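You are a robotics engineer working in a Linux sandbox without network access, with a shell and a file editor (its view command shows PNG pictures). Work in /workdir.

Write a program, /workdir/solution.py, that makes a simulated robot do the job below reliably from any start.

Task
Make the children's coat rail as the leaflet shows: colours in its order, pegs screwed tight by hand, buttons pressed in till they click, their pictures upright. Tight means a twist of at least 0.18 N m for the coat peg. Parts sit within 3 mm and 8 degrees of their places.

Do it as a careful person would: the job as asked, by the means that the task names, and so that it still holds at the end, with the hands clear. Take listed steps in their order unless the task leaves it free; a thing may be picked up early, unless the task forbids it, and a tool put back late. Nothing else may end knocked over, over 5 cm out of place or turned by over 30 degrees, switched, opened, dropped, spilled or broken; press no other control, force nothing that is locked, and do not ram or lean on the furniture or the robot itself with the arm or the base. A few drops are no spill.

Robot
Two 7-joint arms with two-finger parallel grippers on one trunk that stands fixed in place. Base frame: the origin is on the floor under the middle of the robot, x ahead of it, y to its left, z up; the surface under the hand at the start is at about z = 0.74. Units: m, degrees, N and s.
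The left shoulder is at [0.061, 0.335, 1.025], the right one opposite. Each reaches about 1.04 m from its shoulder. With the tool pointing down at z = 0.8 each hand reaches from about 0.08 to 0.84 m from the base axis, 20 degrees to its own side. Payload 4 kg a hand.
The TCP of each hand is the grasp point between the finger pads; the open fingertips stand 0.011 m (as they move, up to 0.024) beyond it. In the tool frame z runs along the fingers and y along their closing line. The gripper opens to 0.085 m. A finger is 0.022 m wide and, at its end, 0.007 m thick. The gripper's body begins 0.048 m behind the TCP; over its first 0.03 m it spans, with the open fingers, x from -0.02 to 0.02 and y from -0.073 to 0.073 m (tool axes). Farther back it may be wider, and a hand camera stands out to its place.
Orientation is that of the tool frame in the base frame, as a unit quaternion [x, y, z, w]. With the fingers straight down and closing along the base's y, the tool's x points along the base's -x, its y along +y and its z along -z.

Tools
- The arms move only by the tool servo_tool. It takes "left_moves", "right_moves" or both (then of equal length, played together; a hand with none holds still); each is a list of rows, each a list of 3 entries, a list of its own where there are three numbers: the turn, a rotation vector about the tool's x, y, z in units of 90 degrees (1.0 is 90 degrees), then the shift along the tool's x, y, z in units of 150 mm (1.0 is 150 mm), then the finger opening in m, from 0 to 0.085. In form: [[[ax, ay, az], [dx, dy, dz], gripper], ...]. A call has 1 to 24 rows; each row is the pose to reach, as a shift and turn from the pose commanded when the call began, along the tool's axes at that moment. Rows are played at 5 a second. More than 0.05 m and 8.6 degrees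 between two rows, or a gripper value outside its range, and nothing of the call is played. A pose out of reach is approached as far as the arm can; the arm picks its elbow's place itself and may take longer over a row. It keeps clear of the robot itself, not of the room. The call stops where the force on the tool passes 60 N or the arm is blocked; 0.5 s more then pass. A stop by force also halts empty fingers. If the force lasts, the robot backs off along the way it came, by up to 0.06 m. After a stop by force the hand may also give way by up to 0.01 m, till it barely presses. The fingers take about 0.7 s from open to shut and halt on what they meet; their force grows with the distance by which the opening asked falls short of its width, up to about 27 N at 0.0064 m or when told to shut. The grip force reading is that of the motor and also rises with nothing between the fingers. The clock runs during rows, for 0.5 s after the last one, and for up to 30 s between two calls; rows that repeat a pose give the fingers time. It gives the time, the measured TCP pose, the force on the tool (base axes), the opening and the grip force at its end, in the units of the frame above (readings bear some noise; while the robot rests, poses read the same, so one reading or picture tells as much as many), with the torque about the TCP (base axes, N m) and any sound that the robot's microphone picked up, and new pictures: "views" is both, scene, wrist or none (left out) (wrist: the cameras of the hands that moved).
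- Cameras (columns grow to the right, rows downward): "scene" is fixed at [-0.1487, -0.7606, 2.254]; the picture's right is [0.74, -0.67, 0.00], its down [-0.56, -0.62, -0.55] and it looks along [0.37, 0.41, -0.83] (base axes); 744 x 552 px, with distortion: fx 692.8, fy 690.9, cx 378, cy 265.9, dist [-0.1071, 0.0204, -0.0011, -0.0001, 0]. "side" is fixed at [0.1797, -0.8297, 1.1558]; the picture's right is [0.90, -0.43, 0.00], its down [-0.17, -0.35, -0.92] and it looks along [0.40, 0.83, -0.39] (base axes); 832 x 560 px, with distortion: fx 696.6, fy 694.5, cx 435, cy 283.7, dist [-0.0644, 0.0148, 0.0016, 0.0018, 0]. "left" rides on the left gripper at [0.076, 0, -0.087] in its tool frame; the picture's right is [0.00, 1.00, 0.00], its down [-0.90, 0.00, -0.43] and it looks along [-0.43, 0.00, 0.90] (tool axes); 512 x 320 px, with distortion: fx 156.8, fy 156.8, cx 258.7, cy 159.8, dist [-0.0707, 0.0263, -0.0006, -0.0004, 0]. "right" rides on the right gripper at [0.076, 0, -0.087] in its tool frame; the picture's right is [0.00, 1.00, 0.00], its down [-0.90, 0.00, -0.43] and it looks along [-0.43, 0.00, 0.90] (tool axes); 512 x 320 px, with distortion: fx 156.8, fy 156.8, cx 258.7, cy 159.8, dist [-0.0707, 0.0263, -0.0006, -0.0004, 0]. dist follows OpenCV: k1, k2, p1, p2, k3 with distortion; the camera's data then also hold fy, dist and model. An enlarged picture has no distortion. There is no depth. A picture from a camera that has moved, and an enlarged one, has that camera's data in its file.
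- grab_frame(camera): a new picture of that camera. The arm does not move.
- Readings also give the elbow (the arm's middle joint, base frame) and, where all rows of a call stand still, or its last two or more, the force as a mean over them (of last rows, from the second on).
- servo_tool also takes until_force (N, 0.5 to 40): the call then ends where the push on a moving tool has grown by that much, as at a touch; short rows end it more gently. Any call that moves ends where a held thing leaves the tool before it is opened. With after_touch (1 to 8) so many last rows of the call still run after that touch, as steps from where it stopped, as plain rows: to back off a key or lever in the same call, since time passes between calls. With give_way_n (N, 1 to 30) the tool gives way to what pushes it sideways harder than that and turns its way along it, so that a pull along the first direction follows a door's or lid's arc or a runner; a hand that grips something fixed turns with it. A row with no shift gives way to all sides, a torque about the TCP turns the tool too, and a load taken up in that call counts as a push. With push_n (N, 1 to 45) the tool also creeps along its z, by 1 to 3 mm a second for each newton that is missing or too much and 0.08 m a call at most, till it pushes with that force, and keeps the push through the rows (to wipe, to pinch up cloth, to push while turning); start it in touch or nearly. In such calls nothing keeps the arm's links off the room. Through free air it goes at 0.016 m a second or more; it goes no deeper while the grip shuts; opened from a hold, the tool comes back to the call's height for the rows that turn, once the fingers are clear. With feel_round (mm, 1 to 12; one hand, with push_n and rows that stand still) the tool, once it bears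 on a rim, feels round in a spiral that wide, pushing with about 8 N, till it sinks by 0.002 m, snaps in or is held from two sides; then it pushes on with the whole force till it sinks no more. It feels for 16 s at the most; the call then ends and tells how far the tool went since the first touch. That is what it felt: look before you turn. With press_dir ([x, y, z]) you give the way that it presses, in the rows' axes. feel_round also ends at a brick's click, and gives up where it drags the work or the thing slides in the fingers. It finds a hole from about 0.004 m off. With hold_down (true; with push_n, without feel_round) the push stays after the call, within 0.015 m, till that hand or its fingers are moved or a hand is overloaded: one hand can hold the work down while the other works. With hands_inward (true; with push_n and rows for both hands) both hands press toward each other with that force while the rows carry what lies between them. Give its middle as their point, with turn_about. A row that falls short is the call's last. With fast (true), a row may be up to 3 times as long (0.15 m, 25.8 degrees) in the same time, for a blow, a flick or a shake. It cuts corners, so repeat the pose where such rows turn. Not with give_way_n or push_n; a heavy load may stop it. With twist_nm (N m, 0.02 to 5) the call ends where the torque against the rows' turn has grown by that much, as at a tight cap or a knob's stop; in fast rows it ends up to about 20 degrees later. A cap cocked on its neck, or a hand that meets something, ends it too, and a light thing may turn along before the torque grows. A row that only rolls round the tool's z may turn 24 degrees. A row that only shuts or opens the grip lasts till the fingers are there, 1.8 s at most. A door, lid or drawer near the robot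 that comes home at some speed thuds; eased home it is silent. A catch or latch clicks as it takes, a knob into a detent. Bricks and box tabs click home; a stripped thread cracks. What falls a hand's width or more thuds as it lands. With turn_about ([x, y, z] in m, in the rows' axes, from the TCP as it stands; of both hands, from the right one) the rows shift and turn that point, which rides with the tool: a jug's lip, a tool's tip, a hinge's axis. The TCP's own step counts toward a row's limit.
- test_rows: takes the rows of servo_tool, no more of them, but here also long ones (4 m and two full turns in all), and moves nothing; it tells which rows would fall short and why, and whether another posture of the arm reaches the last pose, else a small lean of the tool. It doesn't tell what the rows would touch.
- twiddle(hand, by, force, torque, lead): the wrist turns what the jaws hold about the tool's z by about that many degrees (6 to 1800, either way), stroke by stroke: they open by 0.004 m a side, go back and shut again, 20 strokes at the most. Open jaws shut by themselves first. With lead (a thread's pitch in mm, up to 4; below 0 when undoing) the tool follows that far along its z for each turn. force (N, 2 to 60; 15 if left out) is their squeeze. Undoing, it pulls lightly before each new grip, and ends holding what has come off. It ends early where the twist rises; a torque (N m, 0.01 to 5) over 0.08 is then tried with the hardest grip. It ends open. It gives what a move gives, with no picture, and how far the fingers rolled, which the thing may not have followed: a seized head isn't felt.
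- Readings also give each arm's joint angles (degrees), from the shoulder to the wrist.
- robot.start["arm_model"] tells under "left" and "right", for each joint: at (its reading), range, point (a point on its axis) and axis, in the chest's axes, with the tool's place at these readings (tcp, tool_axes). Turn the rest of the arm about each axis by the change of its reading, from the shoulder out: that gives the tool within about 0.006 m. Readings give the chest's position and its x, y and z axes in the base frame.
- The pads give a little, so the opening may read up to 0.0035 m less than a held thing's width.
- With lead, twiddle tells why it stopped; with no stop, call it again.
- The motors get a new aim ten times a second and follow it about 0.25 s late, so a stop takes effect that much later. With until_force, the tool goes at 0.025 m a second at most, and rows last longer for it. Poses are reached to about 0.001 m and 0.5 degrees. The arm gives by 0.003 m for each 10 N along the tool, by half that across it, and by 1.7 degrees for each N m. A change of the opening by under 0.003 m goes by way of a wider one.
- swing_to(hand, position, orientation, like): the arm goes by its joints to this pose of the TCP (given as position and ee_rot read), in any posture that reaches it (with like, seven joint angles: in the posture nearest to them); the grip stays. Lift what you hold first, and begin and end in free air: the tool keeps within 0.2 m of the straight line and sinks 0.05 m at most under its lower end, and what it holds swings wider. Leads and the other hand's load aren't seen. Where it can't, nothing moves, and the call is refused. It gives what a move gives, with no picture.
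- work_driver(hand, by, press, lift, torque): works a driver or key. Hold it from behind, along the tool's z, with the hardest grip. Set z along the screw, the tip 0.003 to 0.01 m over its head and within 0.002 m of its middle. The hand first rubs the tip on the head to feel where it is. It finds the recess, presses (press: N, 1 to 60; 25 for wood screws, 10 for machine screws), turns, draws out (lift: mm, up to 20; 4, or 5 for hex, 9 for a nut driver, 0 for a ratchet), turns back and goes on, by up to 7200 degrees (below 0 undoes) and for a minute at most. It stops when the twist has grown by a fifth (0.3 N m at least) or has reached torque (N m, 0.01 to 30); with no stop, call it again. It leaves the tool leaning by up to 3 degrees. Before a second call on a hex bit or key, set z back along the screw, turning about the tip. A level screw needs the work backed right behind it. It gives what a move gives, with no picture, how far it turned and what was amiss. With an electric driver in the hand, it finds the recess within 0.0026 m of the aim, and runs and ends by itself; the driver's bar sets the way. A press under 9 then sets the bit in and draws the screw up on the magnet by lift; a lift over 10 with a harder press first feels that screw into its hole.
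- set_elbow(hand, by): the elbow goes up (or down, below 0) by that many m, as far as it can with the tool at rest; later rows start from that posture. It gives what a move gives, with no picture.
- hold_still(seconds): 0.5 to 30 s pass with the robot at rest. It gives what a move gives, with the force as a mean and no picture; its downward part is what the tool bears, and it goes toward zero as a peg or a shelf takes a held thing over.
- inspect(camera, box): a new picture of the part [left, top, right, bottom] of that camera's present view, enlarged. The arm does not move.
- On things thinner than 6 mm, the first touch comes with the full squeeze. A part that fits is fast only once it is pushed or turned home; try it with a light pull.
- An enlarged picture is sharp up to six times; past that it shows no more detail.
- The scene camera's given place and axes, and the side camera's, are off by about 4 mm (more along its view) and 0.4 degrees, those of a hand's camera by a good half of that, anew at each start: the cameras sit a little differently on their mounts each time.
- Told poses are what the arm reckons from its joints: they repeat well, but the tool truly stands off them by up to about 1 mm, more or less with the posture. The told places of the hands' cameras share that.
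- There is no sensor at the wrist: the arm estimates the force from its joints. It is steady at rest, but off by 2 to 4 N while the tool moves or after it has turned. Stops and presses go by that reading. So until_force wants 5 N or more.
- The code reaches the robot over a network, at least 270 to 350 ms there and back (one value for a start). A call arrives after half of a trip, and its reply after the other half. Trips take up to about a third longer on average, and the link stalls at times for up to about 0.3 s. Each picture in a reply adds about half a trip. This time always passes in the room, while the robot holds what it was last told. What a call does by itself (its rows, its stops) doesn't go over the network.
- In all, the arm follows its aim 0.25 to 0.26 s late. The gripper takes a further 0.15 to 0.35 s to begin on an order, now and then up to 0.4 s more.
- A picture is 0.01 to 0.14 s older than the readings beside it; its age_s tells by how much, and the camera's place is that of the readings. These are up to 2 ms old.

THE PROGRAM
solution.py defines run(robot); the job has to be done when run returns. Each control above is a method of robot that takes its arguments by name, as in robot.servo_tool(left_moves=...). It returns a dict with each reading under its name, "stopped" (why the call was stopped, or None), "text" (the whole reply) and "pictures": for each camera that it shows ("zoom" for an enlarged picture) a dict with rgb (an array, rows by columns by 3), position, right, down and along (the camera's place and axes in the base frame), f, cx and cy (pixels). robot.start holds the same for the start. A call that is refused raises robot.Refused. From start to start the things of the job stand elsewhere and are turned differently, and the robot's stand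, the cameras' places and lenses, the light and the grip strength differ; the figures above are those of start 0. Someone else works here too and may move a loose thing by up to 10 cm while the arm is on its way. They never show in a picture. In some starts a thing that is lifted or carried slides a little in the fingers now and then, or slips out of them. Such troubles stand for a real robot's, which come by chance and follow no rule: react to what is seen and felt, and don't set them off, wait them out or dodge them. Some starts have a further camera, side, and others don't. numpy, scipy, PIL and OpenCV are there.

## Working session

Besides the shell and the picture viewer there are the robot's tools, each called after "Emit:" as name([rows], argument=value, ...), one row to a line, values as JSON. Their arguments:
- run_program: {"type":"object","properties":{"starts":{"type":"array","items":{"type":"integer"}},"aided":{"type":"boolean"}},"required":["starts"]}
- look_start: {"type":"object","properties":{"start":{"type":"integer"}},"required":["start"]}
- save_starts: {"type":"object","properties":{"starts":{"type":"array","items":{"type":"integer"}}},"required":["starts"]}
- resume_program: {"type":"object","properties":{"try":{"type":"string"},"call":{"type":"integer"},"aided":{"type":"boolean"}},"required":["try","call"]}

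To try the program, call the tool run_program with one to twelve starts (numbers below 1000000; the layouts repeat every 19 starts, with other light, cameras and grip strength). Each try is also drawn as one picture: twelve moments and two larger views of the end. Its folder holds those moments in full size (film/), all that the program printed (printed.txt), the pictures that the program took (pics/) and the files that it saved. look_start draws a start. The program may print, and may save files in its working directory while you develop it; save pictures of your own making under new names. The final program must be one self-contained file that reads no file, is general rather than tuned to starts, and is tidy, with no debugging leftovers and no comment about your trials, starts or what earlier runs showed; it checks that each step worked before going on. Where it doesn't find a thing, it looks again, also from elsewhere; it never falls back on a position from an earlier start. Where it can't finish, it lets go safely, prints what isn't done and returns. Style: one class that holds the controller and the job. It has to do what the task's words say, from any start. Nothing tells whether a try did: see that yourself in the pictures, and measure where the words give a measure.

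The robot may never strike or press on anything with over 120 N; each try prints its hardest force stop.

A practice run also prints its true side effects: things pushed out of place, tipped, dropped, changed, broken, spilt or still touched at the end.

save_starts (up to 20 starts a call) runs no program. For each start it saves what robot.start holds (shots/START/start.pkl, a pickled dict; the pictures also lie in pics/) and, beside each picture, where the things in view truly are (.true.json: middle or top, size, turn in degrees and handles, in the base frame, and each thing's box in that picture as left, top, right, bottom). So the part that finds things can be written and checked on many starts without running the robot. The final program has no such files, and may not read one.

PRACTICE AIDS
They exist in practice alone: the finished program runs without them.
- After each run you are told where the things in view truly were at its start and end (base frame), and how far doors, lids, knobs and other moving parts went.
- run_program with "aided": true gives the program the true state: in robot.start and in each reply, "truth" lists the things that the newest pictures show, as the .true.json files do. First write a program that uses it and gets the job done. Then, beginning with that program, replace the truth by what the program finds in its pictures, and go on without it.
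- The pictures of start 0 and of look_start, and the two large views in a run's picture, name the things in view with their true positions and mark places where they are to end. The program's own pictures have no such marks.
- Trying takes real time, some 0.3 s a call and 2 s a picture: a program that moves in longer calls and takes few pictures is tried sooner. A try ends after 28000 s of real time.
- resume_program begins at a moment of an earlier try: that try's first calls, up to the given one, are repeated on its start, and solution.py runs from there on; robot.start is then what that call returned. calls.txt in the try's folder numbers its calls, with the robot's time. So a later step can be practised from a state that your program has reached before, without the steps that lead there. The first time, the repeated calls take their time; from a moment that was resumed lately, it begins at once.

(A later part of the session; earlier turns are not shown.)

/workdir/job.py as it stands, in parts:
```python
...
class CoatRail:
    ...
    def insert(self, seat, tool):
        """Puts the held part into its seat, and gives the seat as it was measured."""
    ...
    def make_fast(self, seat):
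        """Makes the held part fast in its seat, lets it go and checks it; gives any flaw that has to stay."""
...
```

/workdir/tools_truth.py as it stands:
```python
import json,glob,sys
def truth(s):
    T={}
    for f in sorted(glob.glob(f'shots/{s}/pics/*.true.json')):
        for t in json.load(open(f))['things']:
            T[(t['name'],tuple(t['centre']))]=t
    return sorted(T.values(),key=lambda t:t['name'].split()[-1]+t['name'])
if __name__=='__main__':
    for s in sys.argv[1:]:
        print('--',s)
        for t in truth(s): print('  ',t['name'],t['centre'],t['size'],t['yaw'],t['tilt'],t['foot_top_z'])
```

```bash
cd /workdir; cat dev/mock.py; cat dev/make.py; cat dev/trailer.py
```

```text
"""Offline check of the planner: ideal robot, perception replaced by the truth."""
import sys,pickle,time,importlib,numpy as np
sys.path.insert(0,'/workdir')
import job; from job import *
from tools_truth import truth
np.set_printoptions(suppress=True,precision=3,linewidth=200)
def emulate(arm,q,goal,n=3):
    for _ in range(n):
        tool,J,pts=arm_state(arm,q)
        e=np.r_[goal[:3,3]-tool[:3,3],rotvec(goal[:3,:3]@tool[:3,:3].T)]
        q=q+J.T@np.linalg.solve(J@J.T+1e-6*np.eye(6),e)
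    return q
def world(s):
    T=truth(s); b=[t for t in T if 'board' in t['name']][0]['centre']; board=pose_of([b[0],b[1],0]); parts=[]
    for t in T:
        kind=t['name'].split()[-1]
        if kind not in STEPS: continue
        c=np.array(t['centre']); x,y=c[0]-b[0],c[1]-b[1]; axis=UP
        if t['tilt']>1:
            out=min([(abs(x+.105),-AHEAD),(abs(x-.193),AHEAD),(abs(y+.4),-LEFT),(abs(y-.4),LEFT)],key=lambda a:a[0])[1]
            axis=np.cos(np.radians(t['tilt']))*UP+np.sin(np.radians(t['tilt']))*out
            if t['tilt']==90: axis=unit(np.array([.08,-.99,0]))
        else: c[2]=(MAT if c[2]-SHAPES[kind].half>.745 else TABLE)+SHAPES[kind].half
        a=np.radians(t['yaw']+90)
        parts.append(Record(kind=kind,colour=None if kind=='peg' else t['name'].split()[0],pose=pose_of(c,swing(UP,axis)@turn(UP,t['yaw']+90)),loose=True,grip=None,upturned=False,sure=True,face_seen=0,sightings=[]))
    for y in (-.21,-.14,-.07,.14,.21): parts.append(Record(kind='dowel',colour=None,pose=board@pose_of([.131,y,MAT+.005]),loose=False,grip=None))
    return board,parts
class Robot:
    class Refused(Exception): pass
    def __init__(s,n): s.start=pickle.load(open(f'/workdir/shots/{n}/start.pkl','rb'))
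class Mock(CoatRail):
    verbose=False
    def __init__(s,n):
        super().__init__(Robot(n)); s.n=n; s.t=0; s.calls=0; s.events=[]; s.worst=1
        s.board,s.parts=world(n)
        s.layout=Record(mat=np.array([[-.105,.193],[-.399,.399]]),table=[-.595,.633],leaflet_ends=[-.23,.2],leaflet=s.board@pose_of([.225,0,TABLE],turn(LEFT,LEAFLET_LEAN)))
        s.order=list(PAINTS)
    def put(s,hand,q):
        tool=arm_state(s.arms[hand],q)[0]
        s.state.update({hand+'_position':tool[:3,3],hand+'_ee_rot':Rotation.from_matrix(tool[:3,:3]).as_quat(),hand+'_joint angles':np.degrees(q)})
    def call(s,control,**a):
        s.calls+=1; s.t+=.9; h=a.get('hand',s.hand); arm=s.arms[h]; q=s.joints(h)
        if control=='swing_to':
            s.put(h,emulate(arm,np.radians([-12,4,-12,116,1,60,134]),pose_of(a['position'],Rotation.from_quat(a['orientation']).as_matrix()),8)); s.t+=4
        elif control=='set_elbow':
            goal=s.tool(h); z0=arm_state(arm,q)[2][3][2]; s.t+=2
            for _ in range(60):
                _,J,p=arm_state(arm,q); n=np.linalg.svd(J)[2][-1]*.02
                c=max((emulate(arm,q+k*n,goal,1) for k in (1,-1)),key=lambda q:arm_state(arm,q)[2][3][2]); z=arm_state(arm,c)[2][3][2]
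                if z<=p[3][2]+1e-5 or z>z0+a['by'] or (c<JOINT_LIMITS[0]).any() or (c>JOINT_LIMITS[1]).any(): break
                q=c
            s.put(h,q)
        elif control=='servo_tool':
            start=s.tool(h); last=start
            for r,d,g in a[h+'_moves']:
                goal=start@pose_of(np.array(d)*.15,Rotation.from_rotvec(np.array(r)*np.pi/2).as_matrix())
                dd,da=apart(last,goal); assert dd<.05 and da<8.6,(dd,da); last=goal; s.t+=.2
                q=emulate(arm,q,goal)
                if (q<JOINT_LIMITS[0]-.06).any() or (q>JOINT_LIMITS[1]+.06).any(): s.ev('LIMIT',np.degrees(q).round())
                if g>0: s.state[h+'_gripper_width']=g
                elif s.target is not None and not s.held: s.state[h+'_gripper_width']=span(s.target,inv(goal)@s.target.pose)
                cloud=s.cloud() if s.held else hull(s.state[h+'_gripper_width'])
                c=clearance(apply(goal,cloud),[o for o in s.obstacles(s.target)]) if not s.contact else 1
                if c<-.002: s.ev('HIT',round(c,4),goal[:3,3],sys._getframe(2).f_code.co_name,sys._getframe(4).f_code.co_name)
            s.put(h,q)
        return {'stopped':None}
    target=None; contact=False
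    def ev(s,*a):
        if not s.events or s.events[-1][0]!=a[0] or a[0] not in('HIT','LIMIT'): s.events.append(a)
    def get_ready(s):
        s.straighten()
    def plan_pick(s,part,seat,manner):
        t=time.process_time(); p=super().plan_pick(part,seat,manner); t=time.process_time()-t; s.t+=t; s.target=part
        s.ev('pick',(part.colour or '')[:3]+part.kind[:3],None if p is None else f"{p.hand[0]} {'END' if by_its_ends(p.grip) else ''} lean{angle(p.tool[:3,2],-UP):.0f} pitch{angle(p.grip[:3,2],-UP):.0f} yaw{yaw_of(p.tool):.0f}",f'{t:.0f}s',part.pose[:3,3])
        return p
    def picture(s,box): s.t+=.7
    def scan(s,*a,**k): pass
    def search(s,e): pass
    def measure(s,part):
        s.t+=.7
        if not s.in_sight(part.pose[:3,3]): s.ev('unseen',project(s.whole_view(),part.pose[:3,3]))
    def measure_grip(s): s.t+=.7
    def measure_seat(s,k,seat): s.t+=.7; return seat
    def check_seated(s,part,seat): s.t+=.7
    def screw(s): s.t+=120; return True
    def insert(s,seat,tool):
        r=super().insert(seat,tool); s.contact=False; return r
    def line_up(s,*a):
        s.contact=True; return super().line_up(*a)
    def enter(s,part,tool,feel): s.contact=True; s.move(tool); s.heard='snap'; return True
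    def lower(s,most): s.contact=True; s.move(shifted(s.tool(),-(most-.002)*UP)); s.contact=False; return True
if __name__=='__main__':
    v='-v' in sys.argv
    for n in [int(a) for a in sys.argv[1:] if a!='-v']:
        m=Mock(n); t=time.time(); m.build()
        picks=[e for e in m.events if e[0]=='pick']
        print('##',n,'picks',len(picks),'calls',m.calls,'sim',round(m.t),'cpu',round(time.time()-t),flush=True)
        for e in m.events:
            if v or e[0]!='pick' or e[2] is None or float(e[3][:-1])>4: print('   ',*e)
import sys
dev=sys.argv[1] if len(sys.argv)>1 else 'job.build()'
res=sys.argv[2] if len(sys.argv)>2 else None
open('/workdir/solution.py','w').write(open('/workdir/job.py').read()+open('/workdir/dev/trailer.py').read()+f'DEV = {dev!r}\nRESUME = {res!r}\n')


# ===== development logging (not part of the final program) =====
import pickle as _pk, time as _tm, traceback as _tb, os as _os
np.set_printoptions(suppress=True, precision=4, linewidth=200)
_L = open('log.txt', 'w'); _rec = []; _job = [None]
def _fmt(x):
    if isinstance(x, np.ndarray) and x.shape == (4, 4):
        return f'<{(x[:3,3]*1000).round(1)} z{x[:3,2].round(2)} b{bearing(x[:3,0]):.1f}>'
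    if isinstance(x, Record):
        if hasattr(x, 'kind'): return f'[{x.colour} {x.kind} {_fmt(x.pose)}{"" if x.sure else "?"}]'
        if hasattr(x, 'tool'): return '{' + ' '.join(f'{k}={_fmt(v)}' for k, v in vars(x).items() if k != 'grip') + '}'
        return 'rec'
    if isinstance(x, (float, np.floating)): return f'{x:.4f}'
    if isinstance(x, (list, tuple)): return '(' + ','.join(map(_fmt, x[:6])) + ')'
    return '' if callable(x) else str(x)[:60]
def _log(*a):
    j = _job[0]; _L.write(f'{len(_rec):4d} {j.state["time"] if j else 0:7.1f} ' + ' '.join(map(_fmt, a)) + '\n'); _L.flush()
def _wrap(name, extra=None):
    f = getattr(CoatRail, name)
    def g(self, *a, **k):
        t = _tm.process_time()
        try: r = f(self, *a, **k)
        except RuntimeError as e:
            _log(name, 'RAISED', e); raise
        _log(name, self.hand, *a, '->', r, *(extra(self) if extra else ()), f'cpu{_tm.process_time()-t:.1f}'); return r
    setattr(CoatRail, name, g)
for _n in ('mount', 'plan_pick', 'examine', 'examine_dowel', 'measure_seat', 'screw', 'set_down', 'recover', 'make_way', 'close_in', 'check_seated'): _wrap(_n)
_wrap('find_board', lambda s: (s.board,)); _wrap('calibrate', lambda s: (s.arms[s.hand].camera_fix * 1000, s.arms[s.hand].offset * 1000, s.board))
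_wrap('measure_layout', lambda s: (s.layout.mat.ravel(), s.layout.table, s.layout.leaflet_ends, s.layout.leaflet)); _wrap('read_leaflet', lambda s: (s.order,))
_wrap('turn_over'); _wrap('rest', lambda s: (np.round(s.state[s.hand + '_joint angles']),)); _wrap('close_on', lambda s: (s.tool(), s.state[s.hand + '_gripper_width'], np.array(s.state['left_force']), np.array(s.state['right_force']), np.round(s.state[s.hand + '_joint angles']))); _wrap('measure_grip', lambda s: (s.held.grip, 'UPTURNED' if s.held.upturned else '')); _wrap('line_up', lambda s: (s.tool(),)); _wrap('study')
_wrap('press', lambda s: (s.heard,)); _wrap('unscrew'); _wrap('enter', lambda s: (s.tool(), s.heard)); _wrap('approach', lambda s: (s.tool(), s.state[s.hand + '_force']))
_wrap('search', lambda s: ('\n      '.join([''] + [_fmt(p) for p in s.parts]) if len(_rec) - _seen[0] > 0 and not _seen.__setitem__(0, len(_rec)) and not s.fitted else '',)); _seen = [0]
_bf = best_fits
def best_fits(view, guesses, reach, **k):
    r = _bf(view, guesses, reach, **k); _log('   fit', len(guesses), r[0].score, r[0].kind, r[0].pose, 'U' if r[0].shape is UPTURNED else '', max([0] + [f.score for f in r if f.shape is not r[0].shape])); return r
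_mount = CoatRail.mount
def _mount2(self, kind, slot):
    _pk.dump({k: v for k, v in vars(self).items() if k not in ('robot', 'state') and not callable(v)}, open(f'ck_{len(_rec)}.pkl', 'wb')); _log('=== MOUNT', kind, slot)
    return _mount(self, kind, slot)
CoatRail.mount = _mount2
class _Tap:
    def __init__(s, robot): s.r = robot; s.start = robot.start; s.Refused = robot.Refused; s.f = open('rec.pkl', 'wb'); _pk.dump(robot.start, s.f)
    def __getattr__(s, n):
        def f(**k):
            r = getattr(s.r, n)(**k); _rec.append(n)
            small = dict(r); small['pictures'] = {c: {a: (cv2.imencode('.png', b)[1] if a == 'rgb' else b) for a, b in p.items()} for c, p in (r.get('pictures') or {}).items()}
            _pk.dump((n, k, small), s.f); s.f.flush()
            if n in ('twiddle', 'swing_to', 'set_elbow') or r.get('stopped') or r.get('heard') or 'out of reach' in r['text']:
                h = _job[0].hand; _log('   *', n, (r.get('stopped') or '')[-50:], r.get('heard'), r.get('fingers rolled'), np.round(r[h + '_joint angles']), np.array(r[h + '_position']), r[h + '_gripper_width'])
            return r
        return f
def run(robot):
    tap = _Tap(robot)
    try:
        if RESUME:
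            job = CoatRail.__new__(CoatRail); vars(job).update(_pk.load(open(RESUME, 'rb'))); job.robot = tap; job.state = dict(robot.start); job.get_ready = lambda: None
        else: job = CoatRail(tap)
        _job[0] = job
        exec(DEV)
    except Exception:
        _L.write(_tb.format_exc()); _L.flush(); raise
```

```bash
cd /workdir; sed -n 440,860p job.py
```

```text
    """The fits that come of the likeliest of some (kind, pose) guesses, and of the first just as it
    stands; the best first. A collar is also tried upturned, with a handicap on its score."""
    fits = []
    for shapes, penalty in ((SHAPES, 0), ({'collar': UPTURNED}, handicap)):
        own = [(kind, pose) for kind, pose in guesses if kind in shapes]
        slid = sorted(((*slide(view, shapes[kind], pose, reach), kind) for kind, pose in own), key=lambda s: -s[0])
        found = [(*fit(view, shapes[kind], pose, **doubts), kind) for _, pose, kind in slid[:10]]
        found += [(*fit(view, shapes[kind], pose, reaches=(1, 0.7, 0.5, 0.5), **doubts), kind)
                  for kind, pose in own[:1]]
        fits += [Record(score=score - penalty, pose=pose, kind=kind, shape=shapes[kind]) for score, pose, kind in found]
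    return sorted(fits, key=lambda one: -one.score)


def lies_flat(pose):
    return abs(pose[2, 2]) > np.cos(np.radians(7))


def read_face(view, pose):
    """A button's pose, set right by the face that the camera sees, and how certain that is (0 to 1).
    A face that shows no picture is the blank back, but the more aslant it is seen the less this tells."""
    facing = unit(view.eye - pose[:3, 3]) @ pose[:3, 2]
    if abs(facing) < EDGE_ON:
        return pose, 0
    face = stood(pose[:3, 3], np.sign(facing) * pose[:3, 2], pose[:3, 0])
    radii, phi = np.arange(1, 14.1, 0.5)[:, None], np.radians(np.arange(360))
    top, left = radii * np.cos(phi), radii * np.sin(phi)
    disc = np.dstack([top * MM, left * MM, 0 * top + SHAPES['button'].half])
    tone = sample(view.tone, project(view, apply(face, disc)))

    def spectrum(rings):
        rings = (rings - rings.mean(1, keepdims=True)) * np.sqrt(radii)
        return np.fft.rfft(rings / (norm(rings) + 1e-9))

    ink = norm(tone - np.median(tone[-3:], axis=(0, 1)), axis=2)
    matches = []
    for polygons in PICTURES:
        drawing = np.zeros((300, 300), np.float32)
        for polygon in polygons:
            cv2.fillPoly(drawing, [np.int32(np.round(np.array(polygon) * 10 + 150))], 1)
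        drawn = sample(cv2.GaussianBlur(drawing, (0, 0), 3), np.dstack([-left, top]) * 10 + 150)
        matches.append(np.fft.irfft((spectrum(ink) * spectrum(drawn).conj()).sum(0)))
    match = np.max(matches, axis=0)
    if match.max() > 0.5:
        return face @ pose_of(0, turn(UP, match.argmax())), 1
    return face @ pose_of(0, turn(AHEAD, 180)), abs(facing)


def patches(view, mask, height, least, most):
    """The middles, at this height, of the mask's patches with an area in a range (mm²)."""
    mask = cv2.morphologyEx(mask, cv2.MORPH_OPEN, np.ones((3, 3), np.uint8))
    for contour in cv2.findContours(mask, cv2.RETR_LIST, cv2.CHAIN_APPROX_SIMPLE)[0]:
        moments = cv2.moments(cv2.convexHull(contour))
        if moments['m00'] > 8 and cv2.contourArea(contour, True) < 0:
            point = cast(view, np.array([moments['m10'], moments['m01']]) / moments['m00'], height)
            if least < moments['m00'] * ((point - view.eye) @ view.axes[2] / view.f / MM) ** 2 < most:
                yield point


class CoatRail:
    """Drives the two arms and builds the rail. A step that goes wrong raises RuntimeError."""

    def __init__(self, robot):
        self.robot = robot
        self.state = dict(robot.start)
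        self.arms = {hand: self.make_arm(hand) for hand in SIDES}
        self.hand = 'right'         # the one at work; the other rests
        self.held = None            # the part in it
        self.heard = ''
        self.board = pose_of([0.55, 0, 0])      # the board's middle, on the floor; a guess until it is seen
        self.layout = None          # mat, table and leaflet, measured in the board's frame
        self.order = None           # the colours from left to right
        self.parts = []
        self.fitted = set()         # (kind, slot)
        self.flaws = []             # what is amiss with parts that cannot be taken out again
        self.failed_grasps = []

    # ------------------------------------------------------------ the job

    def build(self):
        try:
            self.get_ready()
            for kind in STEPS:
                for slot in [*range(len(SLOTS))] * 2:
                    self.persist(kind, slot)
                if any((kind, slot) not in self.fitted for slot in range(len(SLOTS))):
                    break
        except RuntimeError as trouble:
            print('Stopped:', trouble)
        self.finish()

    def get_ready(self):
        self.straighten()
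        self.find_board()
        for hand in SIDES:
            self.calibrate(hand)
        self.measure_layout()
        self.read_leaflet()
        self.search(self.all_found)

    def persist(self, kind, slot):
        for _ in range(6):
            if (kind, slot) in self.fitted:
                return
            try:
                self.mount(kind, slot)
            except RuntimeError as trouble:
                print(f'{self.order[slot]} place, {kind}: {trouble}')
                self.recover()

    def mount(self, kind, slot):
        """Chooses the part for a seat, clears the seat of other parts and fits it."""
        seat = self.seat(kind, slot)
        part = self.choose(kind, slot)
        for other in self.loose_near(seat, 0.05, part):
            self.clear_away(other)
        flaw = self.bring(part, seat)
        self.flaws += [f'{kind} {slot + 1} ({flaw})'] if flaw else []
        self.fitted.add((kind, slot))
        part.loose = False

    def bring(self, part, seat):
        """Takes a part to its seat, by way of a free spot as often as need be; gives any flaw that has to stay."""
        for _ in range(5):
            self.grasp(part, seat)
            if self.on_stud(part, seat) and self.lies_straight(part, part.grip):
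                return self.make_fast(stood(part.pose[:3, 3] * LEVEL + seat[2, 3] * UP, UP))
            self.lift()
            if part.upturned and self.lies_straight(part, part.grip):
                self.turn_over()
            plan = self.plan_put(self.hand, part, part.grip, seat)
            if plan and plan.final and not part.upturned:
                return self.make_fast(self.insert(seat, plan.tool))
            self.set_down()
        raise RuntimeError('found no hold from which it can be fitted')

    def clear_away(self, part):
        self.grasp(part, None)
        self.lift()
        self.set_down()

    def recover(self):
        """Frees the hand after a failed step, and looks for whatever it has lost."""
        lost = None if self.gripping() else self.held
        try:
            if self.held and not lost:
                self.set_down()
            else:
                self.let_go()
            if lost:
                above = self.tool()[:3, 3] * LEVEL + (TABLE + 0.21) * UP
                self.travel(pointing_down(above, 30 * SIDES[self.hand], 15), 0.085)
                for box in HALVES:
                    self.scan(self.picture(box), thorough=True)
        except RuntimeError as trouble:
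            print('While recovering:', trouble)
            if self.held:
                self.lower(0.2)
                self.let_go()

    def finish(self):
        try:
            self.recover()
            self.rest()
        except RuntimeError as trouble:
            print('The hand could not withdraw:', trouble)
        undone = [f'{kind} {slot + 1}' for kind in STEPS for slot in range(len(SLOTS))
                  if (kind, slot) not in self.fitted] + self.flaws
        print('Not done (counted from the left): ' + ', '.join(undone) if undone else 'The rail is finished.')

    def seat(self, kind, slot):
        shape = SHAPES[kind]
        return self.board @ pose_of([shape.row, SLOTS[slot], shape.base + shape.half])

    # ------------------------------------------------------------ taking, fitting and setting down

    def grasp(self, part, seat):
        """Goes to a part, measures it twice on the way in and shuts the fingers on it."""
        for attempt in range(6):
            self.study(part)
            self.raise_elbow()
            plan = self.plan_pick(part, seat, ROOMY) or (attempt > 1 and self.plan_pick(part, seat, SNUG))
            if not plan:
                part.sure = False
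                if attempt % 2:
                    self.make_way(part, seat)
                continue
            self.failed_grasps.append(plan)
            if self.close_in(part, plan):
                break
            self.failed_grasps.pop()
        else:
            raise RuntimeError('found no way to grasp it')
        self.close_on(part, part.pose, part.pose @ inv(plan.grip))
        self.failed_grasps.pop()

    def lift(self):
        """Lifts the grasped part; but never a peg on a stud, which may be on the thread and bring the board along."""
        if any(self.on_stud(self.held, self.seat('peg', slot)) for slot in range(len(SLOTS))):
            self.let_go()
            raise RuntimeError('a peg stands on a stud and cannot be lifted')
        self.move(shifted(self.tool(), 0.025 * UP), 0.008)
        self.measure_grip()

    @staticmethod
    def on_stud(part, seat):
        return part.kind == 'peg' and lies_flat(part.pose) and norm((part.pose - seat)[:2, 3]) < 0.008

    def close_on(self, part, pose, tool):
        """Goes the last stretch to this tool pose, and shuts the fingers on the part at `pose`."""
        self.approach(backed(tool, POISE - 0.004), tool, step=0.004)
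        if apart(self.tool(), tool)[0] > 0.003:
            raise RuntimeError('the fingers met something')
        self.set_fingers(0)
        part.grip = inv(self.tool()) @ pose
        part.grip[1, 3] = 0
        self.held, self.heard = part, ''
        self.forget(part)
        if not self.gripping():
            raise RuntimeError('the fingers did not close on it')

    def close_in(self, part, plan):
        """Brings the open fingers over the part; False if it doesn't lie as the plan took it to."""
        planned = plan.tool @ plan.grip

        def as_planned(tool, tolerance):
            distance, degrees = apart(part.pose, planned)
            room = self.room_to_grasp(span(part, plan.grip), tool, plan.manner, self.obstacles(part))
            return distance < 0.01 and degrees < tolerance and room > -0.0005

        self.use(plan.hand)
        self.travel(backed(plan.tool, LOOK), span(part, plan.grip) + plan.manner.gap)
        self.scan(self.picture(MIDDLE), near=part.pose[:3, 3])
        self.measure(part)
        # From afar a tilt is less sure than a place, so the hand keeps its planned lean until it is near.
        tool = shifted(plan.tool, (part.pose - planned)[:3, 3] * LEVEL)
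        if not as_planned(tool, 18):
            return False
        self.move(backed(tool, POISE))
        self.measure(part)
        return as_planned(part.pose @ inv(plan.grip), 8)

    def make_way(self, part, seat):
        """With no grasp to be had, moves a neighbour aside, or else starts from fresh postures."""
        for other in self.loose_near(part.pose, 0.11, part) if seat is not None else []:
            if self.plan_pick(other, None, ROOMY):
                return self.clear_away(other)
        self.rest()
        self.straighten()

    def turn_over(self):
        """Passes the held collar to the other hand, which takes it from its other side."""
        part, giver = self.held, self.hand
        taker, = set(SIDES) - {giver}
        shape = SHAPES[part.kind]
        meeting = apply(self.board, [-0.1, 0, TABLE + 0.18])
        self.rest()
        self.swing_to_rest()
        self.travel(pointing_across(meeting, SIDES[giver], 125))
        self.measure_grip()
        if not self.lies_straight(part, part.grip):
            raise RuntimeError('it does not lie right in the fingers')
        pose = self.tool() @ part.grip @ pose_of(0, turn(AHEAD, 180))
        facing = pointing_across(meeting, SIDES[taker], 215)
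        tool = pose_of(pose[:3, 3], swing(facing[:3, 2], -pose[:3, 2]) @ facing[:3, :3])
        tool = backed(tool, fingertip(2 * shape.radius) - shape.half - 0.0005)      # the pads span the whole rim
        keeper, leaver, grip = giver, taker, part.grip
        self.hand, self.held = taker, None
        try:
            self.swing_to_rest()
            self.travel(backed(tool, 1.5 * POISE), 2 * shape.radius + ROOMY.gap)
            self.close_on(part, pose, tool)
            keeper, leaver, grip = taker, giver, part.grip
        finally:
            self.hand, self.held = leaver, None
            self.set_fingers(2 * shape.radius + ROOMY.gap)
            self.move(backed(self.tool(), 1.5 * POISE))
            self.rest()
            self.hand, self.held, part.grip = keeper, part, grip
        self.raise_elbow()
        self.travel(pointing_down(meeting, 45 * SIDES[taker]))
        self.measure_grip()

    def insert(self, seat, tool):
        """Puts the held part into its seat, and gives the seat as it was measured."""
        part = self.held
        for attempt in range(3):
            self.travel(self.viewpoint(part, tool))
            seat = self.measure_seat(part.kind, seat)
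            tool = self.line_up(part, seat, tool)
            if self.enter(part, tool, feel=attempt > 0):
                return seat
        raise RuntimeError('it does not go in')

    def make_fast(self, seat):
        """Makes the held part fast in its seat, lets it go and checks it; gives any flaw that has to stay."""
        part = self.held
        tight = part.kind != 'peg' or self.screw()
        around = self.tool()
        self.let_go()
        flaw = self.check_seated(part, seat) if tight else 'it does not come tight'
        if flaw and 'snap' not in self.heard and (part.kind != 'peg' or self.unscrew(part, around)):
            raise RuntimeError(flaw)
        if part.kind == 'button' and 'snap' not in self.heard:
            self.press(seat)
            return self.check_seated(part, seat) if 'snap' in self.heard else 'it does not click'
        return flaw

    def line_up(self, part, seat, tool):
        """Brings the part down to just over its seat, and gives the tool pose that puts it in."""
        entry = SHAPES[part.kind].entry
        for attempt in range(4):
            self.measure_grip()
            if part.upturned or not self.lies_straight(part, part.grip):
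                raise RuntimeError('it does not lie right in the fingers')
            if part.kind != 'button':
                seat = stood(seat[:3, 3], UP, (tool @ part.grip)[:3, 0])
            tool = seat @ inv(part.grip)
            high, low = (shifted(tool, (entry + gap) * UP) for gap in (0.014, 0.004))
            distance, degrees = apart(self.tool(), low)
            if attempt == 3 or (distance < 0.0015 and degrees < 1):
                break
            # The last stretch is straight down, so that the joints' friction acts as it will in the seat.
            self.traverse(path(self.tool(), high, 0.015) + path(high, low, 0.004))
        return tool

    def enter(self, part, tool, feel):
        """Lowers the part into its seat; True if it went in. A peg stops at the thread's start,
        and a part that has slid up between the fingers stops where their tips meet the board."""
        shape = SHAPES[part.kind]
        overhang = BOARD - apply(tool, hull(2 * shape.radius))[:, 2].min()
        proud = max(shape.proud, min(overhang + 0.002, shape.entry / 2))
        self.heard = ''

        def entered(slack=0):
            return 'snap' in self.heard or self.tool()[2, 3] - tool[2, 3] < proud + slack

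        self.approach(shifted(tool, (shape.entry + 0.003) * UP), shifted(tool, -0.003 * UP))
        if feel and not entered():
            self.push(10, feel_round=3)
        return entered(0.002 if feel and part.kind == 'peg' else 0)

    def press(self, seat):
        """Presses on a button with the shut fingertips, harder each time, until it clicks."""
        over = pose_of(apply(seat, (SHAPES['button'].half + fingertip(0) + 0.012) * UP), self.tool()[:3, :3])
        self.set_fingers(0)
        self.move(over)
        self.lower(0.018)
        for newtons in (15, 25, 40):
            if 'snap' not in self.heard:
                self.push(newtons)
        self.let_go()
        self.set_fingers(0.05)

    def screw(self):
        """Turns the peg down its stud; True once the twist has risen to tight."""
        rolled = 0
        for _ in range(6):
            torque = TIGHT if rolled < 2200 else STILL_TIGHT
            reply = self.call('twiddle', hand=self.hand, by=900, force=15, torque=torque, lead=THREAD)
            rolled += reply.get('fingers rolled', 0)
            if 'hold nothing' in (reply['stopped'] or ''):
                raise RuntimeError('the peg has left the fingers')
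            if 'rose to the torque' in (reply['stopped'] or ''):
                return True
        return False

    def unscrew(self, part, around):
        """Goes back round a peg that does not sit right and undoes it; True once it is in the hand."""
        self.approach(around, step=0.004)
        self.held = part
        for _ in range(3):
            self.call('twiddle', hand=self.hand, by=-900, force=60, torque=1, lead=-THREAD)
            if self.gripping():
                self.arms[self.hand].opening = 0
                self.forget(part)
                return True
        self.held = None
        self.let_go()
        return False

    def set_down(self):
        """Stands or lays the held part on a free spot that both hands reach."""
        part = self.held
        plan = self.plan_put(self.hand, part, part.grip, None)
        if not plan:
            raise RuntimeError('found no spot to set it down')
        self.travel(shifted(plan.tool, 0.025 * UP))
        self.measure_grip()
        now = self.tool() @ part.grip
        self.lower(now[2, 3] - rest_height(SHAPES[part.kind], now[:3, 2]) - self.ground(now[:3, 3]) + 0.002)
        self.let_go()

    def let_go(self):
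        """Opens the fingers and draws the hand up; a part that was in them is noted where it stays."""
        part, still_held = self.held, self.gripping()
        if part:
            self.held = None
            if still_held or self.state[self.hand + '_gripper_width'] > 2 * SHAPES[part.kind].radius:
                part.pose = self.tool() @ part.grip
                part.sightings, part.sure, part.face_seen = [Record(way=-UP, score=1, pose=part.pose)], True, 0
                self.parts.append(part)
        width = self.state[self.hand + '_gripper_width']
        if self.arms[self.hand].opening == 0 and width > 0.01:
            self.set_fingers(min(0.085, width + 0.010))
        self.rise()

    # ------------------------------------------------------------ planning

    def plan_pick(self, part, seat, manner):
        """The best hand and grasp that are clear of everything and leave a way on."""
        obstacles, things = self.obstacles(part), self.things(part) + self.margins()
        options = sorted(self.grasps(part, seat), key=lambda option: option.cost)
        for first in range(0, len(options), 40):
            batch = [option for option in options[first:first + 40]
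                     if self.room_to_grasp(span(part, option.grip), option.tool, manner, obstacles) > 0]
            for option in batch:
                option.cloud = hull(span(part, option.grip) + manner.gap)
                option.cost += crowding(apply(option.tool, option.cloud), things)
            for option in sorted(batch, key=lambda option: option.cost):
                hand, look = option.hand, backed(option.tool, LOOK)
                way = self.route(hand, self.tool(hand), self.joints(hand), look, option.cloud, self.obstacles())
```

```bash
cd /workdir; python3 - <<'E'
import re
s=open('dev/mock.py').read()
s=s.replace("""    def insert(s,seat,tool):
        r=super().insert(seat,tool); s.contact=False; return r""","""    def make_fast(s,seat):
        r=super().make_fast(seat); s.contact=False; return r""")
open('dev/mock.py','w').write(s)
E
cp job.py dev/job_v12.py; time python3 dev/mock.py 4 16; sed -n 860,1250p job.py
```

```text
The rail is finished.
## 4 picks 19 calls 235 sim 1148 cpu 21
    pick purcol l  lean6 pitch18 yaw14 5s [0.449 0.251 0.751]
The rail is finished.
## 16 picks 22 calls 269 sim 1241 cpu 25
                way = self.route(hand, self.tool(hand), self.joints(hand), look, option.cloud, self.obstacles())
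                joints = way and self.rehearsed(hand, way.joints, path(look, option.tool))
                if joints is not None and self.plan_put(hand, part, option.grip, seat if option.direct else None,
                                                        (option.tool, joints), only_final=option.direct):
                    return Record(hand=hand, tool=option.tool, grip=option.grip, manner=manner)
        return None

    def grasps(self, part, seat):
        """The grasps of a part that are within reach, costed by the handling that they leave to do."""
        for tool, cost in (*self.side_holds(part), *self.end_holds(part)):
            grip = inv(tool) @ part.pose
            straight = seat is not None and angle(grip[:3, 2], -UP) < 1
            failed = [old.hand for old in self.failed_grasps if norm(old.tool[:3, 3] - tool[:3, 3]) < 0.02
                      for _ in range(1 + 2 * (abs(old.tool[:3, 1] @ tool[:3, 1]) > 0.9))]
            for hand in SIDES:
                if self.stretch(hand, tool) < REACH:
                    effort = cost + self.strain(hand, tool) + 2 * failed.count(hand)
                    yield Record(hand=hand, tool=tool, grip=grip, direct=False, cost=effort + 10)
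                    if straight and self.stretch(hand, seat @ inv(grip)) < REACH:
                        effort += self.strain(hand, seat @ inv(grip)) if part.kind == 'button' else 0
                        yield Record(hand=hand, tool=tool, grip=grip, direct=True, cost=effort)

    @staticmethod
    def side_holds(part):
        """Tool poses that close across a part's axis, each with its cost."""
        shape, axis = SHAPES[part.kind], part.pose[:3, 2]
        held_at = apply(part.pose, shape.hold * (-UP if axis[2] < -0.5 else UP))
        level = unit(np.cross(UP, axis)) if abs(axis[2]) < 0.999 else LEFT
        tip = fingertip(2 * shape.radius)
        for spin, pitch in product(range(0, 360, 15), (0, 12, 18, 24, 30, 37, 45, 55, 68, 90, 112, 135)):
            for sign, at_corner in product((1, -1) if pitch else (1,), (False, True)):
                y = turn(axis, spin) @ level
                z = turn(y, sign * pitch) @ -axis
                lean = angle(z, -UP)
                if lean > 50 or (at_corner and (part.kind != 'collar' or not 0 < pitch < 35)):
                    continue
                rotation = np.column_stack([np.cross(y, z), y, z])
                # A leaning hand takes a thin collar with the lower corners of its pads.
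                depth = (shape.depth - 0.004 * np.sin(np.radians(pitch))) / np.cos(np.radians(pitch))
                spot = [-sign * 0.007, 0, tip - depth] if at_corner else [0, 0, tip - shape.depth]
                cost = (lean + pitch) / 30 + 10 * (pitch > STEEPEST) + at_corner
                yield pose_of(held_at - rotation @ spot, rotation), cost

    @staticmethod
    def end_holds(part):
        """Tool poses that take a lying button or peg by its ends: the last resort when its sides are hemmed in."""
        axis, tip = part.pose[:3, 2], fingertip(2 * SHAPES[part.kind].half)
        if part.kind == 'collar' or abs(axis[2]) > 0.6:
            return
        for y, lean, aside, depth in product((axis, -axis), (0, -20, 20), (0, -0.006, 0.006), (0.005, -0.002)):
            z = turn(y, lean) @ unit(axis * axis[2] - UP)
            rotation = np.column_stack([np.cross(y, z), y, z])
            cost = 20 + abs(lean) / 30 + 100 * (abs(aside) - 2 * depth)
            yield pose_of(part.pose[:3, 3] - rotation @ [aside, 0, tip - depth], rotation), cost

    def plan_put(self, hand, part, grip, seat, start=None, only_final=False):
        """The tool pose that puts a part, held so, into its seat, or failing that on a free spot."""
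        shape = SHAPES[part.kind]
        tool, joints = start or (self.tool(hand), self.joints(hand))
        axis = DOWN @ grip[:3, 2]
        lying = angle(axis, UP) > STEEPEST
        rest_axis = unit(axis * LEVEL) if lying else UP
        level = swing(axis, rest_axis) @ DOWN
        rotations = [turn(UP, yaw) @ level for yaw in range(0, 360, 15)]
        groups = []
        if seat is not None and self.lies_straight(part, grip):
            upright = [(seat @ inv(grip))[:3, :3]] if part.kind == 'button' else rotations
            groups.append((True, seat[:3, 3], upright))
        if not only_final:
            groups += [(False, spot + rest_height(shape, rest_axis) * UP, rotations) for spot in self.free_spots(part)]
        obstacles, things = self.obstacles(part), self.things(part)
        fingers = np.vstack([hull(span(part, grip)), hull(span(part, grip) + 0.010)])
        cloud = np.vstack([hull(span(part, grip)), apply(grip, skin(shape))])
        for final, centre, choices in groups:
            options = []
            for rotation in choices:
                goal = pose_of(centre - rotation @ grip[:3, 3], rotation)
                if part is self.held and not final:
                    # It may have slid up between the fingers, so that their tips reach the table first.
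                    goal = shifted(goal, np.clip(TABLE - apply(goal, fingers)[:, 2].min(), 0, 0.01) * UP)
                points = apply(goal, fingers)
                if self.stretch(hand, goal) < REACH and clearance(points, obstacles) > -0.001:
                    # A part laid down points sideways, where a leaning hand gets at it best.
                    cost = self.strain(hand, goal) + crowding(points, things) + 3 * abs(rotation[0] @ grip[:3, 2])
                    options.append((cost + abs(wrap(yaw_of(goal) - yaw_of(tool))) / 200, goal))
            for _, goal in sorted(options, key=lambda option: option[0])[:8]:
                hover = self.viewpoint(part, goal, cloud) if final else shifted(goal, 0.025 * UP)
                way = self.route(hand, tool, joints, hover, cloud, obstacles)
                if way and self.rehearsed(hand, way.joints, path(hover, goal)) is not None:
                    return Record(tool=goal, final=final)
        return None

    @staticmethod
    def lies_straight(part, grip):
        """Whether the part lies straight enough in the fingers; a peg must also be on the wrist's axis."""
        pitch = angle(grip[:3, 2], -UP)
        return pitch < 3 and abs(grip[0, 3]) < 0.0015 if part.kind == 'peg' else pitch < 7

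    def viewpoint(self, part, tool, cloud=None):
        """A clear pose over the seat from which the camera sees it past the held part."""
        cloud = self.cloud() if cloud is None else cloud
        for height in np.arange(0.02, 0.09, 0.01):
            pose = shifted(tool, (SHAPES[part.kind].entry + height) * UP - 0.028 * tool[:3, 0])
            if clearance(apply(pose, cloud), self.obstacles(part)) > 0.004:
                break
        return pose

    def free_spots(self, part):
        """The roomiest few places on the table between the robot and the mat."""
        front = apply(self.board, self.layout.mat[0][0] * AHEAD)[0]
        others = [other.pose[:3, 3] for other in self.parts if other is not part]
        spots = [np.array([front - x, y, TABLE]) for x in (0.07, 0.12) for y in np.linspace(-0.18, 0.18, 7)]

        def merit(spot):
            room = min([0.13] + [norm((spot - other) * LEVEL) for other in others])
            return room - 0.1 * abs(spot[1]) + 0.1 * spot[0]

        return sorted(spots, key=merit, reverse=True)[:3]

    def route(self, hand, start, joints, goal, cloud, obstacles):
        """Legs up, across and down to a pose that the hand and the arm can follow, or None."""
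        height = CRUISE - min((cloud @ pose[2, :3]).min() for pose in (start, goal))
        for lift, long_way in product((0, 0.02, 0.04), (False, True)):
            above = [shifted(pose, max(0, height + lift - pose[2, 3]) * UP) for pose in (start, goal)]
            legs = [path(start, above[0], 0.02), path(*above, long_way=long_way), path(above[1], goal, 0.02)]
            if (all(clearance(apply(pose, cloud), obstacles) > 0.006 for pose in legs[1])
                    and all(clearance(apply(pose, cloud), obstacles) > 0 for pose in legs[2])):
                end = self.rehearsed(hand, joints, sum(legs, []))
                if end is not None:
                    needed = [above[0][2, 3] > start[2, 3] + MM, True, above[1][2, 3] > goal[2, 3] + MM]
                    return Record(legs=[leg for leg, need in zip(legs, needed) if need], joints=end)
                if long_way:
                    break
        return None

    def rehearsed(self, hand, joints, poses):
        """The joint angles after these poses, if the arm keeps clear of the room and of the resting arm."""
        x, y, z = REST
        other = block(np.diag([1, -SIDES[hand], 1, 1]), (-1, x + 0.11), (y - 0.11, 1), (z - 0.04, 2))
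        return rehearse(self.arms[hand], joints, poses, self.room() + [other])

    @staticmethod
    def room_to_grasp(width, tool, manner, obstacles):
        """The clearance of the hand on its way in to a grasp, and as it closes to this width."""
        open_hand = hull(width + manner.gap)
        swept = np.vstack([hull(width)] + [open_hand - back * UP for back in (0, 0.02, 0.05)])
        return clearance(apply(tool, swept), obstacles) + manner.leeway

    def stretch(self, hand, tool):
        """The distance from the shoulder to the wrist once the tool is lifted from this pose."""
        return norm(backed(tool, WRIST)[:3, 3] + 0.07 * UP - self.arms[hand].points[1])

    def strain(self, hand, tool):
        """A cost for a stretched arm, and for a camera that is not toward the robot's middle."""
        return 15 * max(0, self.stretch(hand, tool) - 0.64) + abs((SIDES[hand] * yaw_of(tool) + 30) % 360 - 80) / 150

    def room(self):
        """What the whole arm keeps clear of: the table, whatever stands beside it, leaflet and shelf."""
        far, board, layout = (-2, 2), self.board, self.layout
        room = [block(board, far, far, (0, TABLE + 0.0007)), block(board, (0.09, 2), far, (HEADROOM + 0.015, 2))]
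        if layout:
            room += [block(board, far, (-2, layout.table[0] + 0.01), (0, 2)),
                     block(board, far, (layout.table[1] - 0.01, 2), (0, 2)),
                     block(layout.leaflet, (-0.005, 0.1), np.add(layout.leaflet_ends, [-0.005, 0.005]), (-0.01, 0.35))]
        return room

    def things(self, but=None):
        """The parts, studs and leaflet as obstacles."""
        studs = [drum(self.board @ pose_of([STUD_ROW, y, BOARD + 0.011]), SHAPES['stud']) for y in SLOTS]
        return [drum(part.pose, SHAPES[part.kind]) for part in self.parts if part is not but] + studs + self.room()[2:]

    def obstacles(self, but=None):
        (x, y), board = BOARD_HALF, self.board
        fixed = [block(board, (-x - 0.002, x + 0.002), (-y, y), (0, BOARD + 0.0007))]
        fixed += [block(board, (-x - 0.014, x + 0.014), (end - 0.026, end + 0.026), (0, BOARD - 0.002))
                  for end in (-y + 0.009, y - 0.009)]
        if self.layout:
            fixed.append(block(board, *(self.layout.mat + [-0.001, 0.001]), (0, MAT + 0.0007)))
        return fixed + self.room()[:2] + self.things(but)

    def margins(self):
        """The strip behind the mat, where other people's things may lie, is best kept out of."""
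        return [block(self.board, (self.layout.mat[0][1] + 0.02, 2), (-2, 2), (0, CRUISE))]

    def ground(self, point):
        """The height of the surface under a point."""
        x, y, _ = apply(inv(self.board), point)
        (front, back), (right, left) = self.layout.mat
        if abs(x) < BOARD_HALF[0] and abs(y) < BOARD_HALF[1]:
            return BOARD
        return MAT if front < x < back and right < y < left else TABLE

    def gap_under(self, shape, pose):
        """How far a shape at this pose is off the surface under it."""
        lowest = min(apply(pose, skin(shape)), key=lambda point: point[2])
        return lowest[2] - self.ground(pose[:3, 3] if lies_flat(pose) else lowest)

    # ------------------------------------------------------------ finding the workplace

    def find_board(self):
        x, y = BOARD_HALF
        rim, along_rim = circle(SHAPES['socket'].radius, 0, 0.003)
        curves = [(rim + [SOCKET_ROW, slot, 0], along_rim) for slot in SLOTS]
        corners = np.array([(-x, -y, 0), (-x, y, 0), (x, y, 0), (x, -y, 0)])
        for a, b in zip(corners, np.roll(corners, 1, 0)):
            curves.append((np.linspace(a, b, 20), np.tile(unit(b - a), (20, 1))))
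        points, tangents = map(np.vstack, zip(*curves))
        for ahead, side in product((0.55, 0.45), (0, -0.15, 0.15)):
            self.use('left' if side > 0 else 'right')
            self.travel(pointing_down([ahead, side, TABLE + 0.24], 0, 8), 0.085)
            view = self.picture(MIDDLE)
            guesses = [pose_of([ahead, side, BOARD], turn(UP, yaw)) for yaw in range(-10, 11, 2)]
            found = [(*sweep(view, apply(pose, points), tangents @ pose[:3, :3].T, 0.14, 0.002), pose)
                     for pose in guesses]
            score, shift, pose = max(found, key=lambda one: one[0])
            if score > 0.3:
                self.board = shifted(pose, shift - BOARD * UP)
                return
        raise RuntimeError('cannot find the board')

    def calibrate(self, hand):
        """Zeroes an arm's height on the board, then finds from sights of the sockets how its camera
        sits and where this arm has the board."""
        self.use(hand)
        arm, side = self.arms[hand], SIDES[hand]
        spot = apply(self.board, [0, 0.044 * side, BOARD + fingertip(0) + 0.012])
        self.travel(pointing_down(spot, 30 * side), 0)
        if not self.lower(0.035):
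            raise RuntimeError('cannot feel the board')
        self.picture(MIDDLE)
        arm.offset[2] += BOARD + fingertip(0) - self.tool()[2, 3]
        sights = []
        for yaw, height in ((15, 0.07), (15, 0.18), (100, 0.12), (190, 0.18), (190, 0.07)):
            over = apply(self.board, [SOCKET_ROW, SLOTS[2 - side], BOARD + height])
            self.travel(pointing_down(over, yaw * side), 0.085)
            for y in SLOTS[1 - side:4 - side]:
                socket = np.array([SOCKET_ROW, y, BOARD])
                if self.in_sight(apply(self.board, socket)):
                    view = self.close_up(apply(self.board, socket), 0.035)
                    _, pose = slide(view, SHAPES['socket'], self.board @ pose_of(socket), 0.014)
                    score, pose = fit_level(view, SHAPES['socket'], pose, 0.005)
                    if score > 0.5:
                        sights.append((view, socket, project(view, pose[:3, 3])))
        if len(sights) < 7:
            raise RuntimeError('cannot make out the sockets')
        spread = np.array([0.003] * 3 + [0.005] * 3 + [0.02, 0.02, 0.03])

        def board_of(scaled):
            x, y, yaw = (scaled * spread)[6:]
            return shifted(self.board @ pose_of(0, turn(UP, np.degrees(yaw))), [x, y, 0])

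        def misses(scaled):
            fix, board = (scaled * spread)[:6], board_of(scaled)
            errors = [(project(corrected(view, fix), apply(board, socket)) - pixel) * (view.eye[2] - BOARD) / view.f
                      for view, socket, pixel in sights]
            return np.r_[scaled, np.ravel(errors) / (0.2 * MM)]

        scaled = least_squares(misses, np.zeros(9), loss='soft_l1').x
        arm.gains = WOOD / np.median([view.tint for view, _, _ in sights], axis=0)
        arm.camera_fix = (scaled * spread)[:6]
        arm.offset[:2] -= (scaled * spread)[6:8]
        self.board[:3, :3] = board_of(scaled)[:3, :3]

    def measure_layout(self):
        """Finds the edges of mat, table and leaflet: each is where wood begins or ends."""
        views = []

        def edge(x, y, way, half_width, height, wood):
            steps = np.arange(0, 0.4, MM)
            crosswise = np.linspace(-half_width, half_width, 25)[:, None] * np.cross(UP, way)
            lines = [x, y, height] + steps[:, None, None] * way + crosswise
            pixels = [project(view, apply(self.board, lines)) for view in views]
            seen = sum(inside(view, at).sum(1) for view, at in zip(views, pixels))
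            wooden = sum((inside(view, at) * sample(view.wood, at)).sum(1) for view, at in zip(views, pixels))
            changed = (seen > 0) & ((wooden > seen / 2) == wood) | (seen == 0) & (not wood)
            runs = np.flatnonzero(np.convolve(changed, np.ones(8), 'valid') == 8)
            return np.dot([x, y, 0], np.abs(way)) + way.sum() * steps[runs[0]] if len(runs) else np.nan

        for sideways in (0.25, 0.12, 0.36):
            views += self.tour(sideways)
            x, y = BOARD_HALF
            front, back = (edge(s * (x + 0.02), 0, s * AHEAD, y, MAT, True) for s in (-1, 1))
            right, left = (edge(0, s * (y + 0.03), s * LEFT, 0.09, MAT, True) for s in (-1, 1))
            table = [edge(-0.1, end + 0.02 * s, s * LEFT, 0.1, TABLE, False) for s, end in ((-1, right), (1, left))]
            foot = edge(back + 0.008, 0, AHEAD, 0.15, TABLE + 0.001, False)
            ends = [edge(foot + 0.006, 0, s * LEFT, 0.002, TABLE + 0.009, True) for s in (-1, 1)]
            if np.isfinite([front, back, right, left, foot, *table, *ends]).all():
                self.layout = Record(mat=np.array([[front, back], [right, left]]), table=table, leaflet_ends=ends,
                                     leaflet=self.board @ pose_of([foot, 0, TABLE], turn(LEFT, LEAFLET_LEAN)))
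                return
        raise RuntimeError('cannot make out the mat and the leaflet')

    def read_leaflet(self):
        """Reads the order of the colours from the last two of the three panels in the bottom row."""
        self.use('right')
        right, left = self.layout.leaflet_ends
        width = (left - right) / 3
        for aside, panel in product((0, -0.06), (0.52, 1.5)):
            middle = apply(self.layout.leaflet, [0, right + panel * width, 0.055])
            self.travel(pointing_down(middle + [-0.13, aside, 0.14], -10, 30), 0.085)
            view = self.close_up(middle, 0.05)
            along, up = np.meshgrid(np.linspace(-0.46, 0.46, 240) * width, np.linspace(-0.03, 0.03, 100))
            pixels = project(view, middle + np.dstack([0 * up, along, up]) @ self.layout.leaflet[:3, :3].T)
            places = {colour: along[sample(mask, pixels) > 0] for colour, mask in view.colours.items()}
            if min(map(len, places.values())) > 25:
                order = sorted(places, key=lambda colour: -np.median(places[colour]))
                gaps = -np.diff([np.median(places[colour]) for colour in order])
                if gaps.min() > 0.6 * gaps.max():
                    self.order = order
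                    return
        raise RuntimeError('cannot read the leaflet')

    # ------------------------------------------------------------ finding the parts

    def tour(self, sideways):
        """Takes both hands over the table in turn, and yields what they see."""
        for hand in sorted(SIDES, key=lambda hand: hand != self.hand):
            self.use(hand)
            for ahead, height, lean in ((-0.19, 0.24, 0), (-0.02, 0.21, 0), (0.14, 0.18, 15)):
                place = apply(self.board, [ahead, sideways * SIDES[hand], TABLE + height])
                self.raise_elbow()
                for yaw in (10, 30, 50):
                    if self.travel(pointing_down(place, yaw * SIDES[hand], lean), 0.085, optional=True):
                        yield from map(self.picture, HALVES)
                        break

    def search(self, enough):
        """Looks the table over, from other places each time, until there is enough."""
        for sideways, thorough in ((0.25, False), (0.07, True), (0.36, True), (0.2, True)):
            for view in self.tour(sideways) if not enough() else []:
                self.scan(view, thorough=thorough)
                if thorough and enough():
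                    return

    def lacks(self, kind):
        return sum(part.kind == kind for part in self.parts) < len(SLOTS)

    def all_found(self):
        return not any(map(self.lacks, STEPS))

    def choose(self, kind, slot):
        """The part for a slot. Of the pegs, one that lies on the board goes first, then the leftmost."""
        colour = None if kind == 'peg' else self.order[slot]
        wanted = len(SLOTS) - sum(done == 'peg' for done, _ in self.fitted) if kind == 'peg' else 1

        def fitting():
            return [part for part in self.parts if part.loose and (part.kind, part.colour) == (kind, colour)]

        self.search(lambda: len(fitting()) >= wanted)
        if not fitting():
            raise RuntimeError('cannot find it')
        return max(fitting(), key=lambda part: (self.ground(part.pose[:3, 3]) == BOARD, part.pose[1, 3]))

    def loose_near(self, pose, distance, but):
        def away(part):
            return norm((part.pose - pose)[:2, 3])

        near = [part for part in self.parts if part.loose and part is not but and away(part) < distance]
        return sorted(near, key=away)

    def scan(self, view, near=None, thorough=False):
        """Takes a close look at whatever in a wide view is not yet known to be there."""
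        leads = [(('button', 'collar'), colour, point) for colour, mask in view.colours.items()
                 for point in patches(view, mask, MAT + 0.006, 200, 4000)]
        leads += [(('peg',), None, point) for point in self.peg_leads(view, thorough and self.lacks('peg'))]
        for kinds, colour, point in leads:
            ray = unit(point - view.eye)
            slack = 0.008 if near is not None and norm(point - near) < 0.12 else 0.022
            known = any(norm(np.cross(ray, part.pose[:3, 3] - view.eye)) < (slack if part.loose else 0.03)
                        for part in self.parts if part.colour == colour and part.kind in kinds)
            if not known and self.on_table(point):
                self.examine(kinds, colour, point)
        for colour in PAINTS if thorough else []:
            self.look_beside(view, colour)
        for point in patches(view, view.wood, MAT + 0.005, 15, 150):
            on_mat = all(self.ground(point + 0.02 * way) == MAT for way in (AHEAD, -AHEAD, LEFT, -LEFT))
            if on_mat and not any(norm(part.pose[:3, 3] - point) < SHAPES[part.kind].radius for part in self.parts):
                self.examine_dowel(point)

    def look_beside(self, view, colour):
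        """Looks for a missing part right by the other one of its colour, with which it would make one patch."""
        known = [part for part in self.parts if part.colour == colour]
        if len(known) == 1:
            pose, rest = known[0].pose, view.colours[colour].copy()
            shadow = project(view, apply(pose, 1.1 * skin(SHAPES[known[0].kind])))
            if inside(view, shadow).any():
                cv2.fillConvexPoly(rest, cv2.convexHull(np.int32(shadow)), 0)
                for point in patches(view, rest, pose[2, 3], 200, 4000):
                    if norm(point - pose[:3, 3]) < 0.06:
                        self.examine(('button', 'collar'), colour, point)

real	0m47.034s
user	0m46.241s
sys	0m0.081s
```

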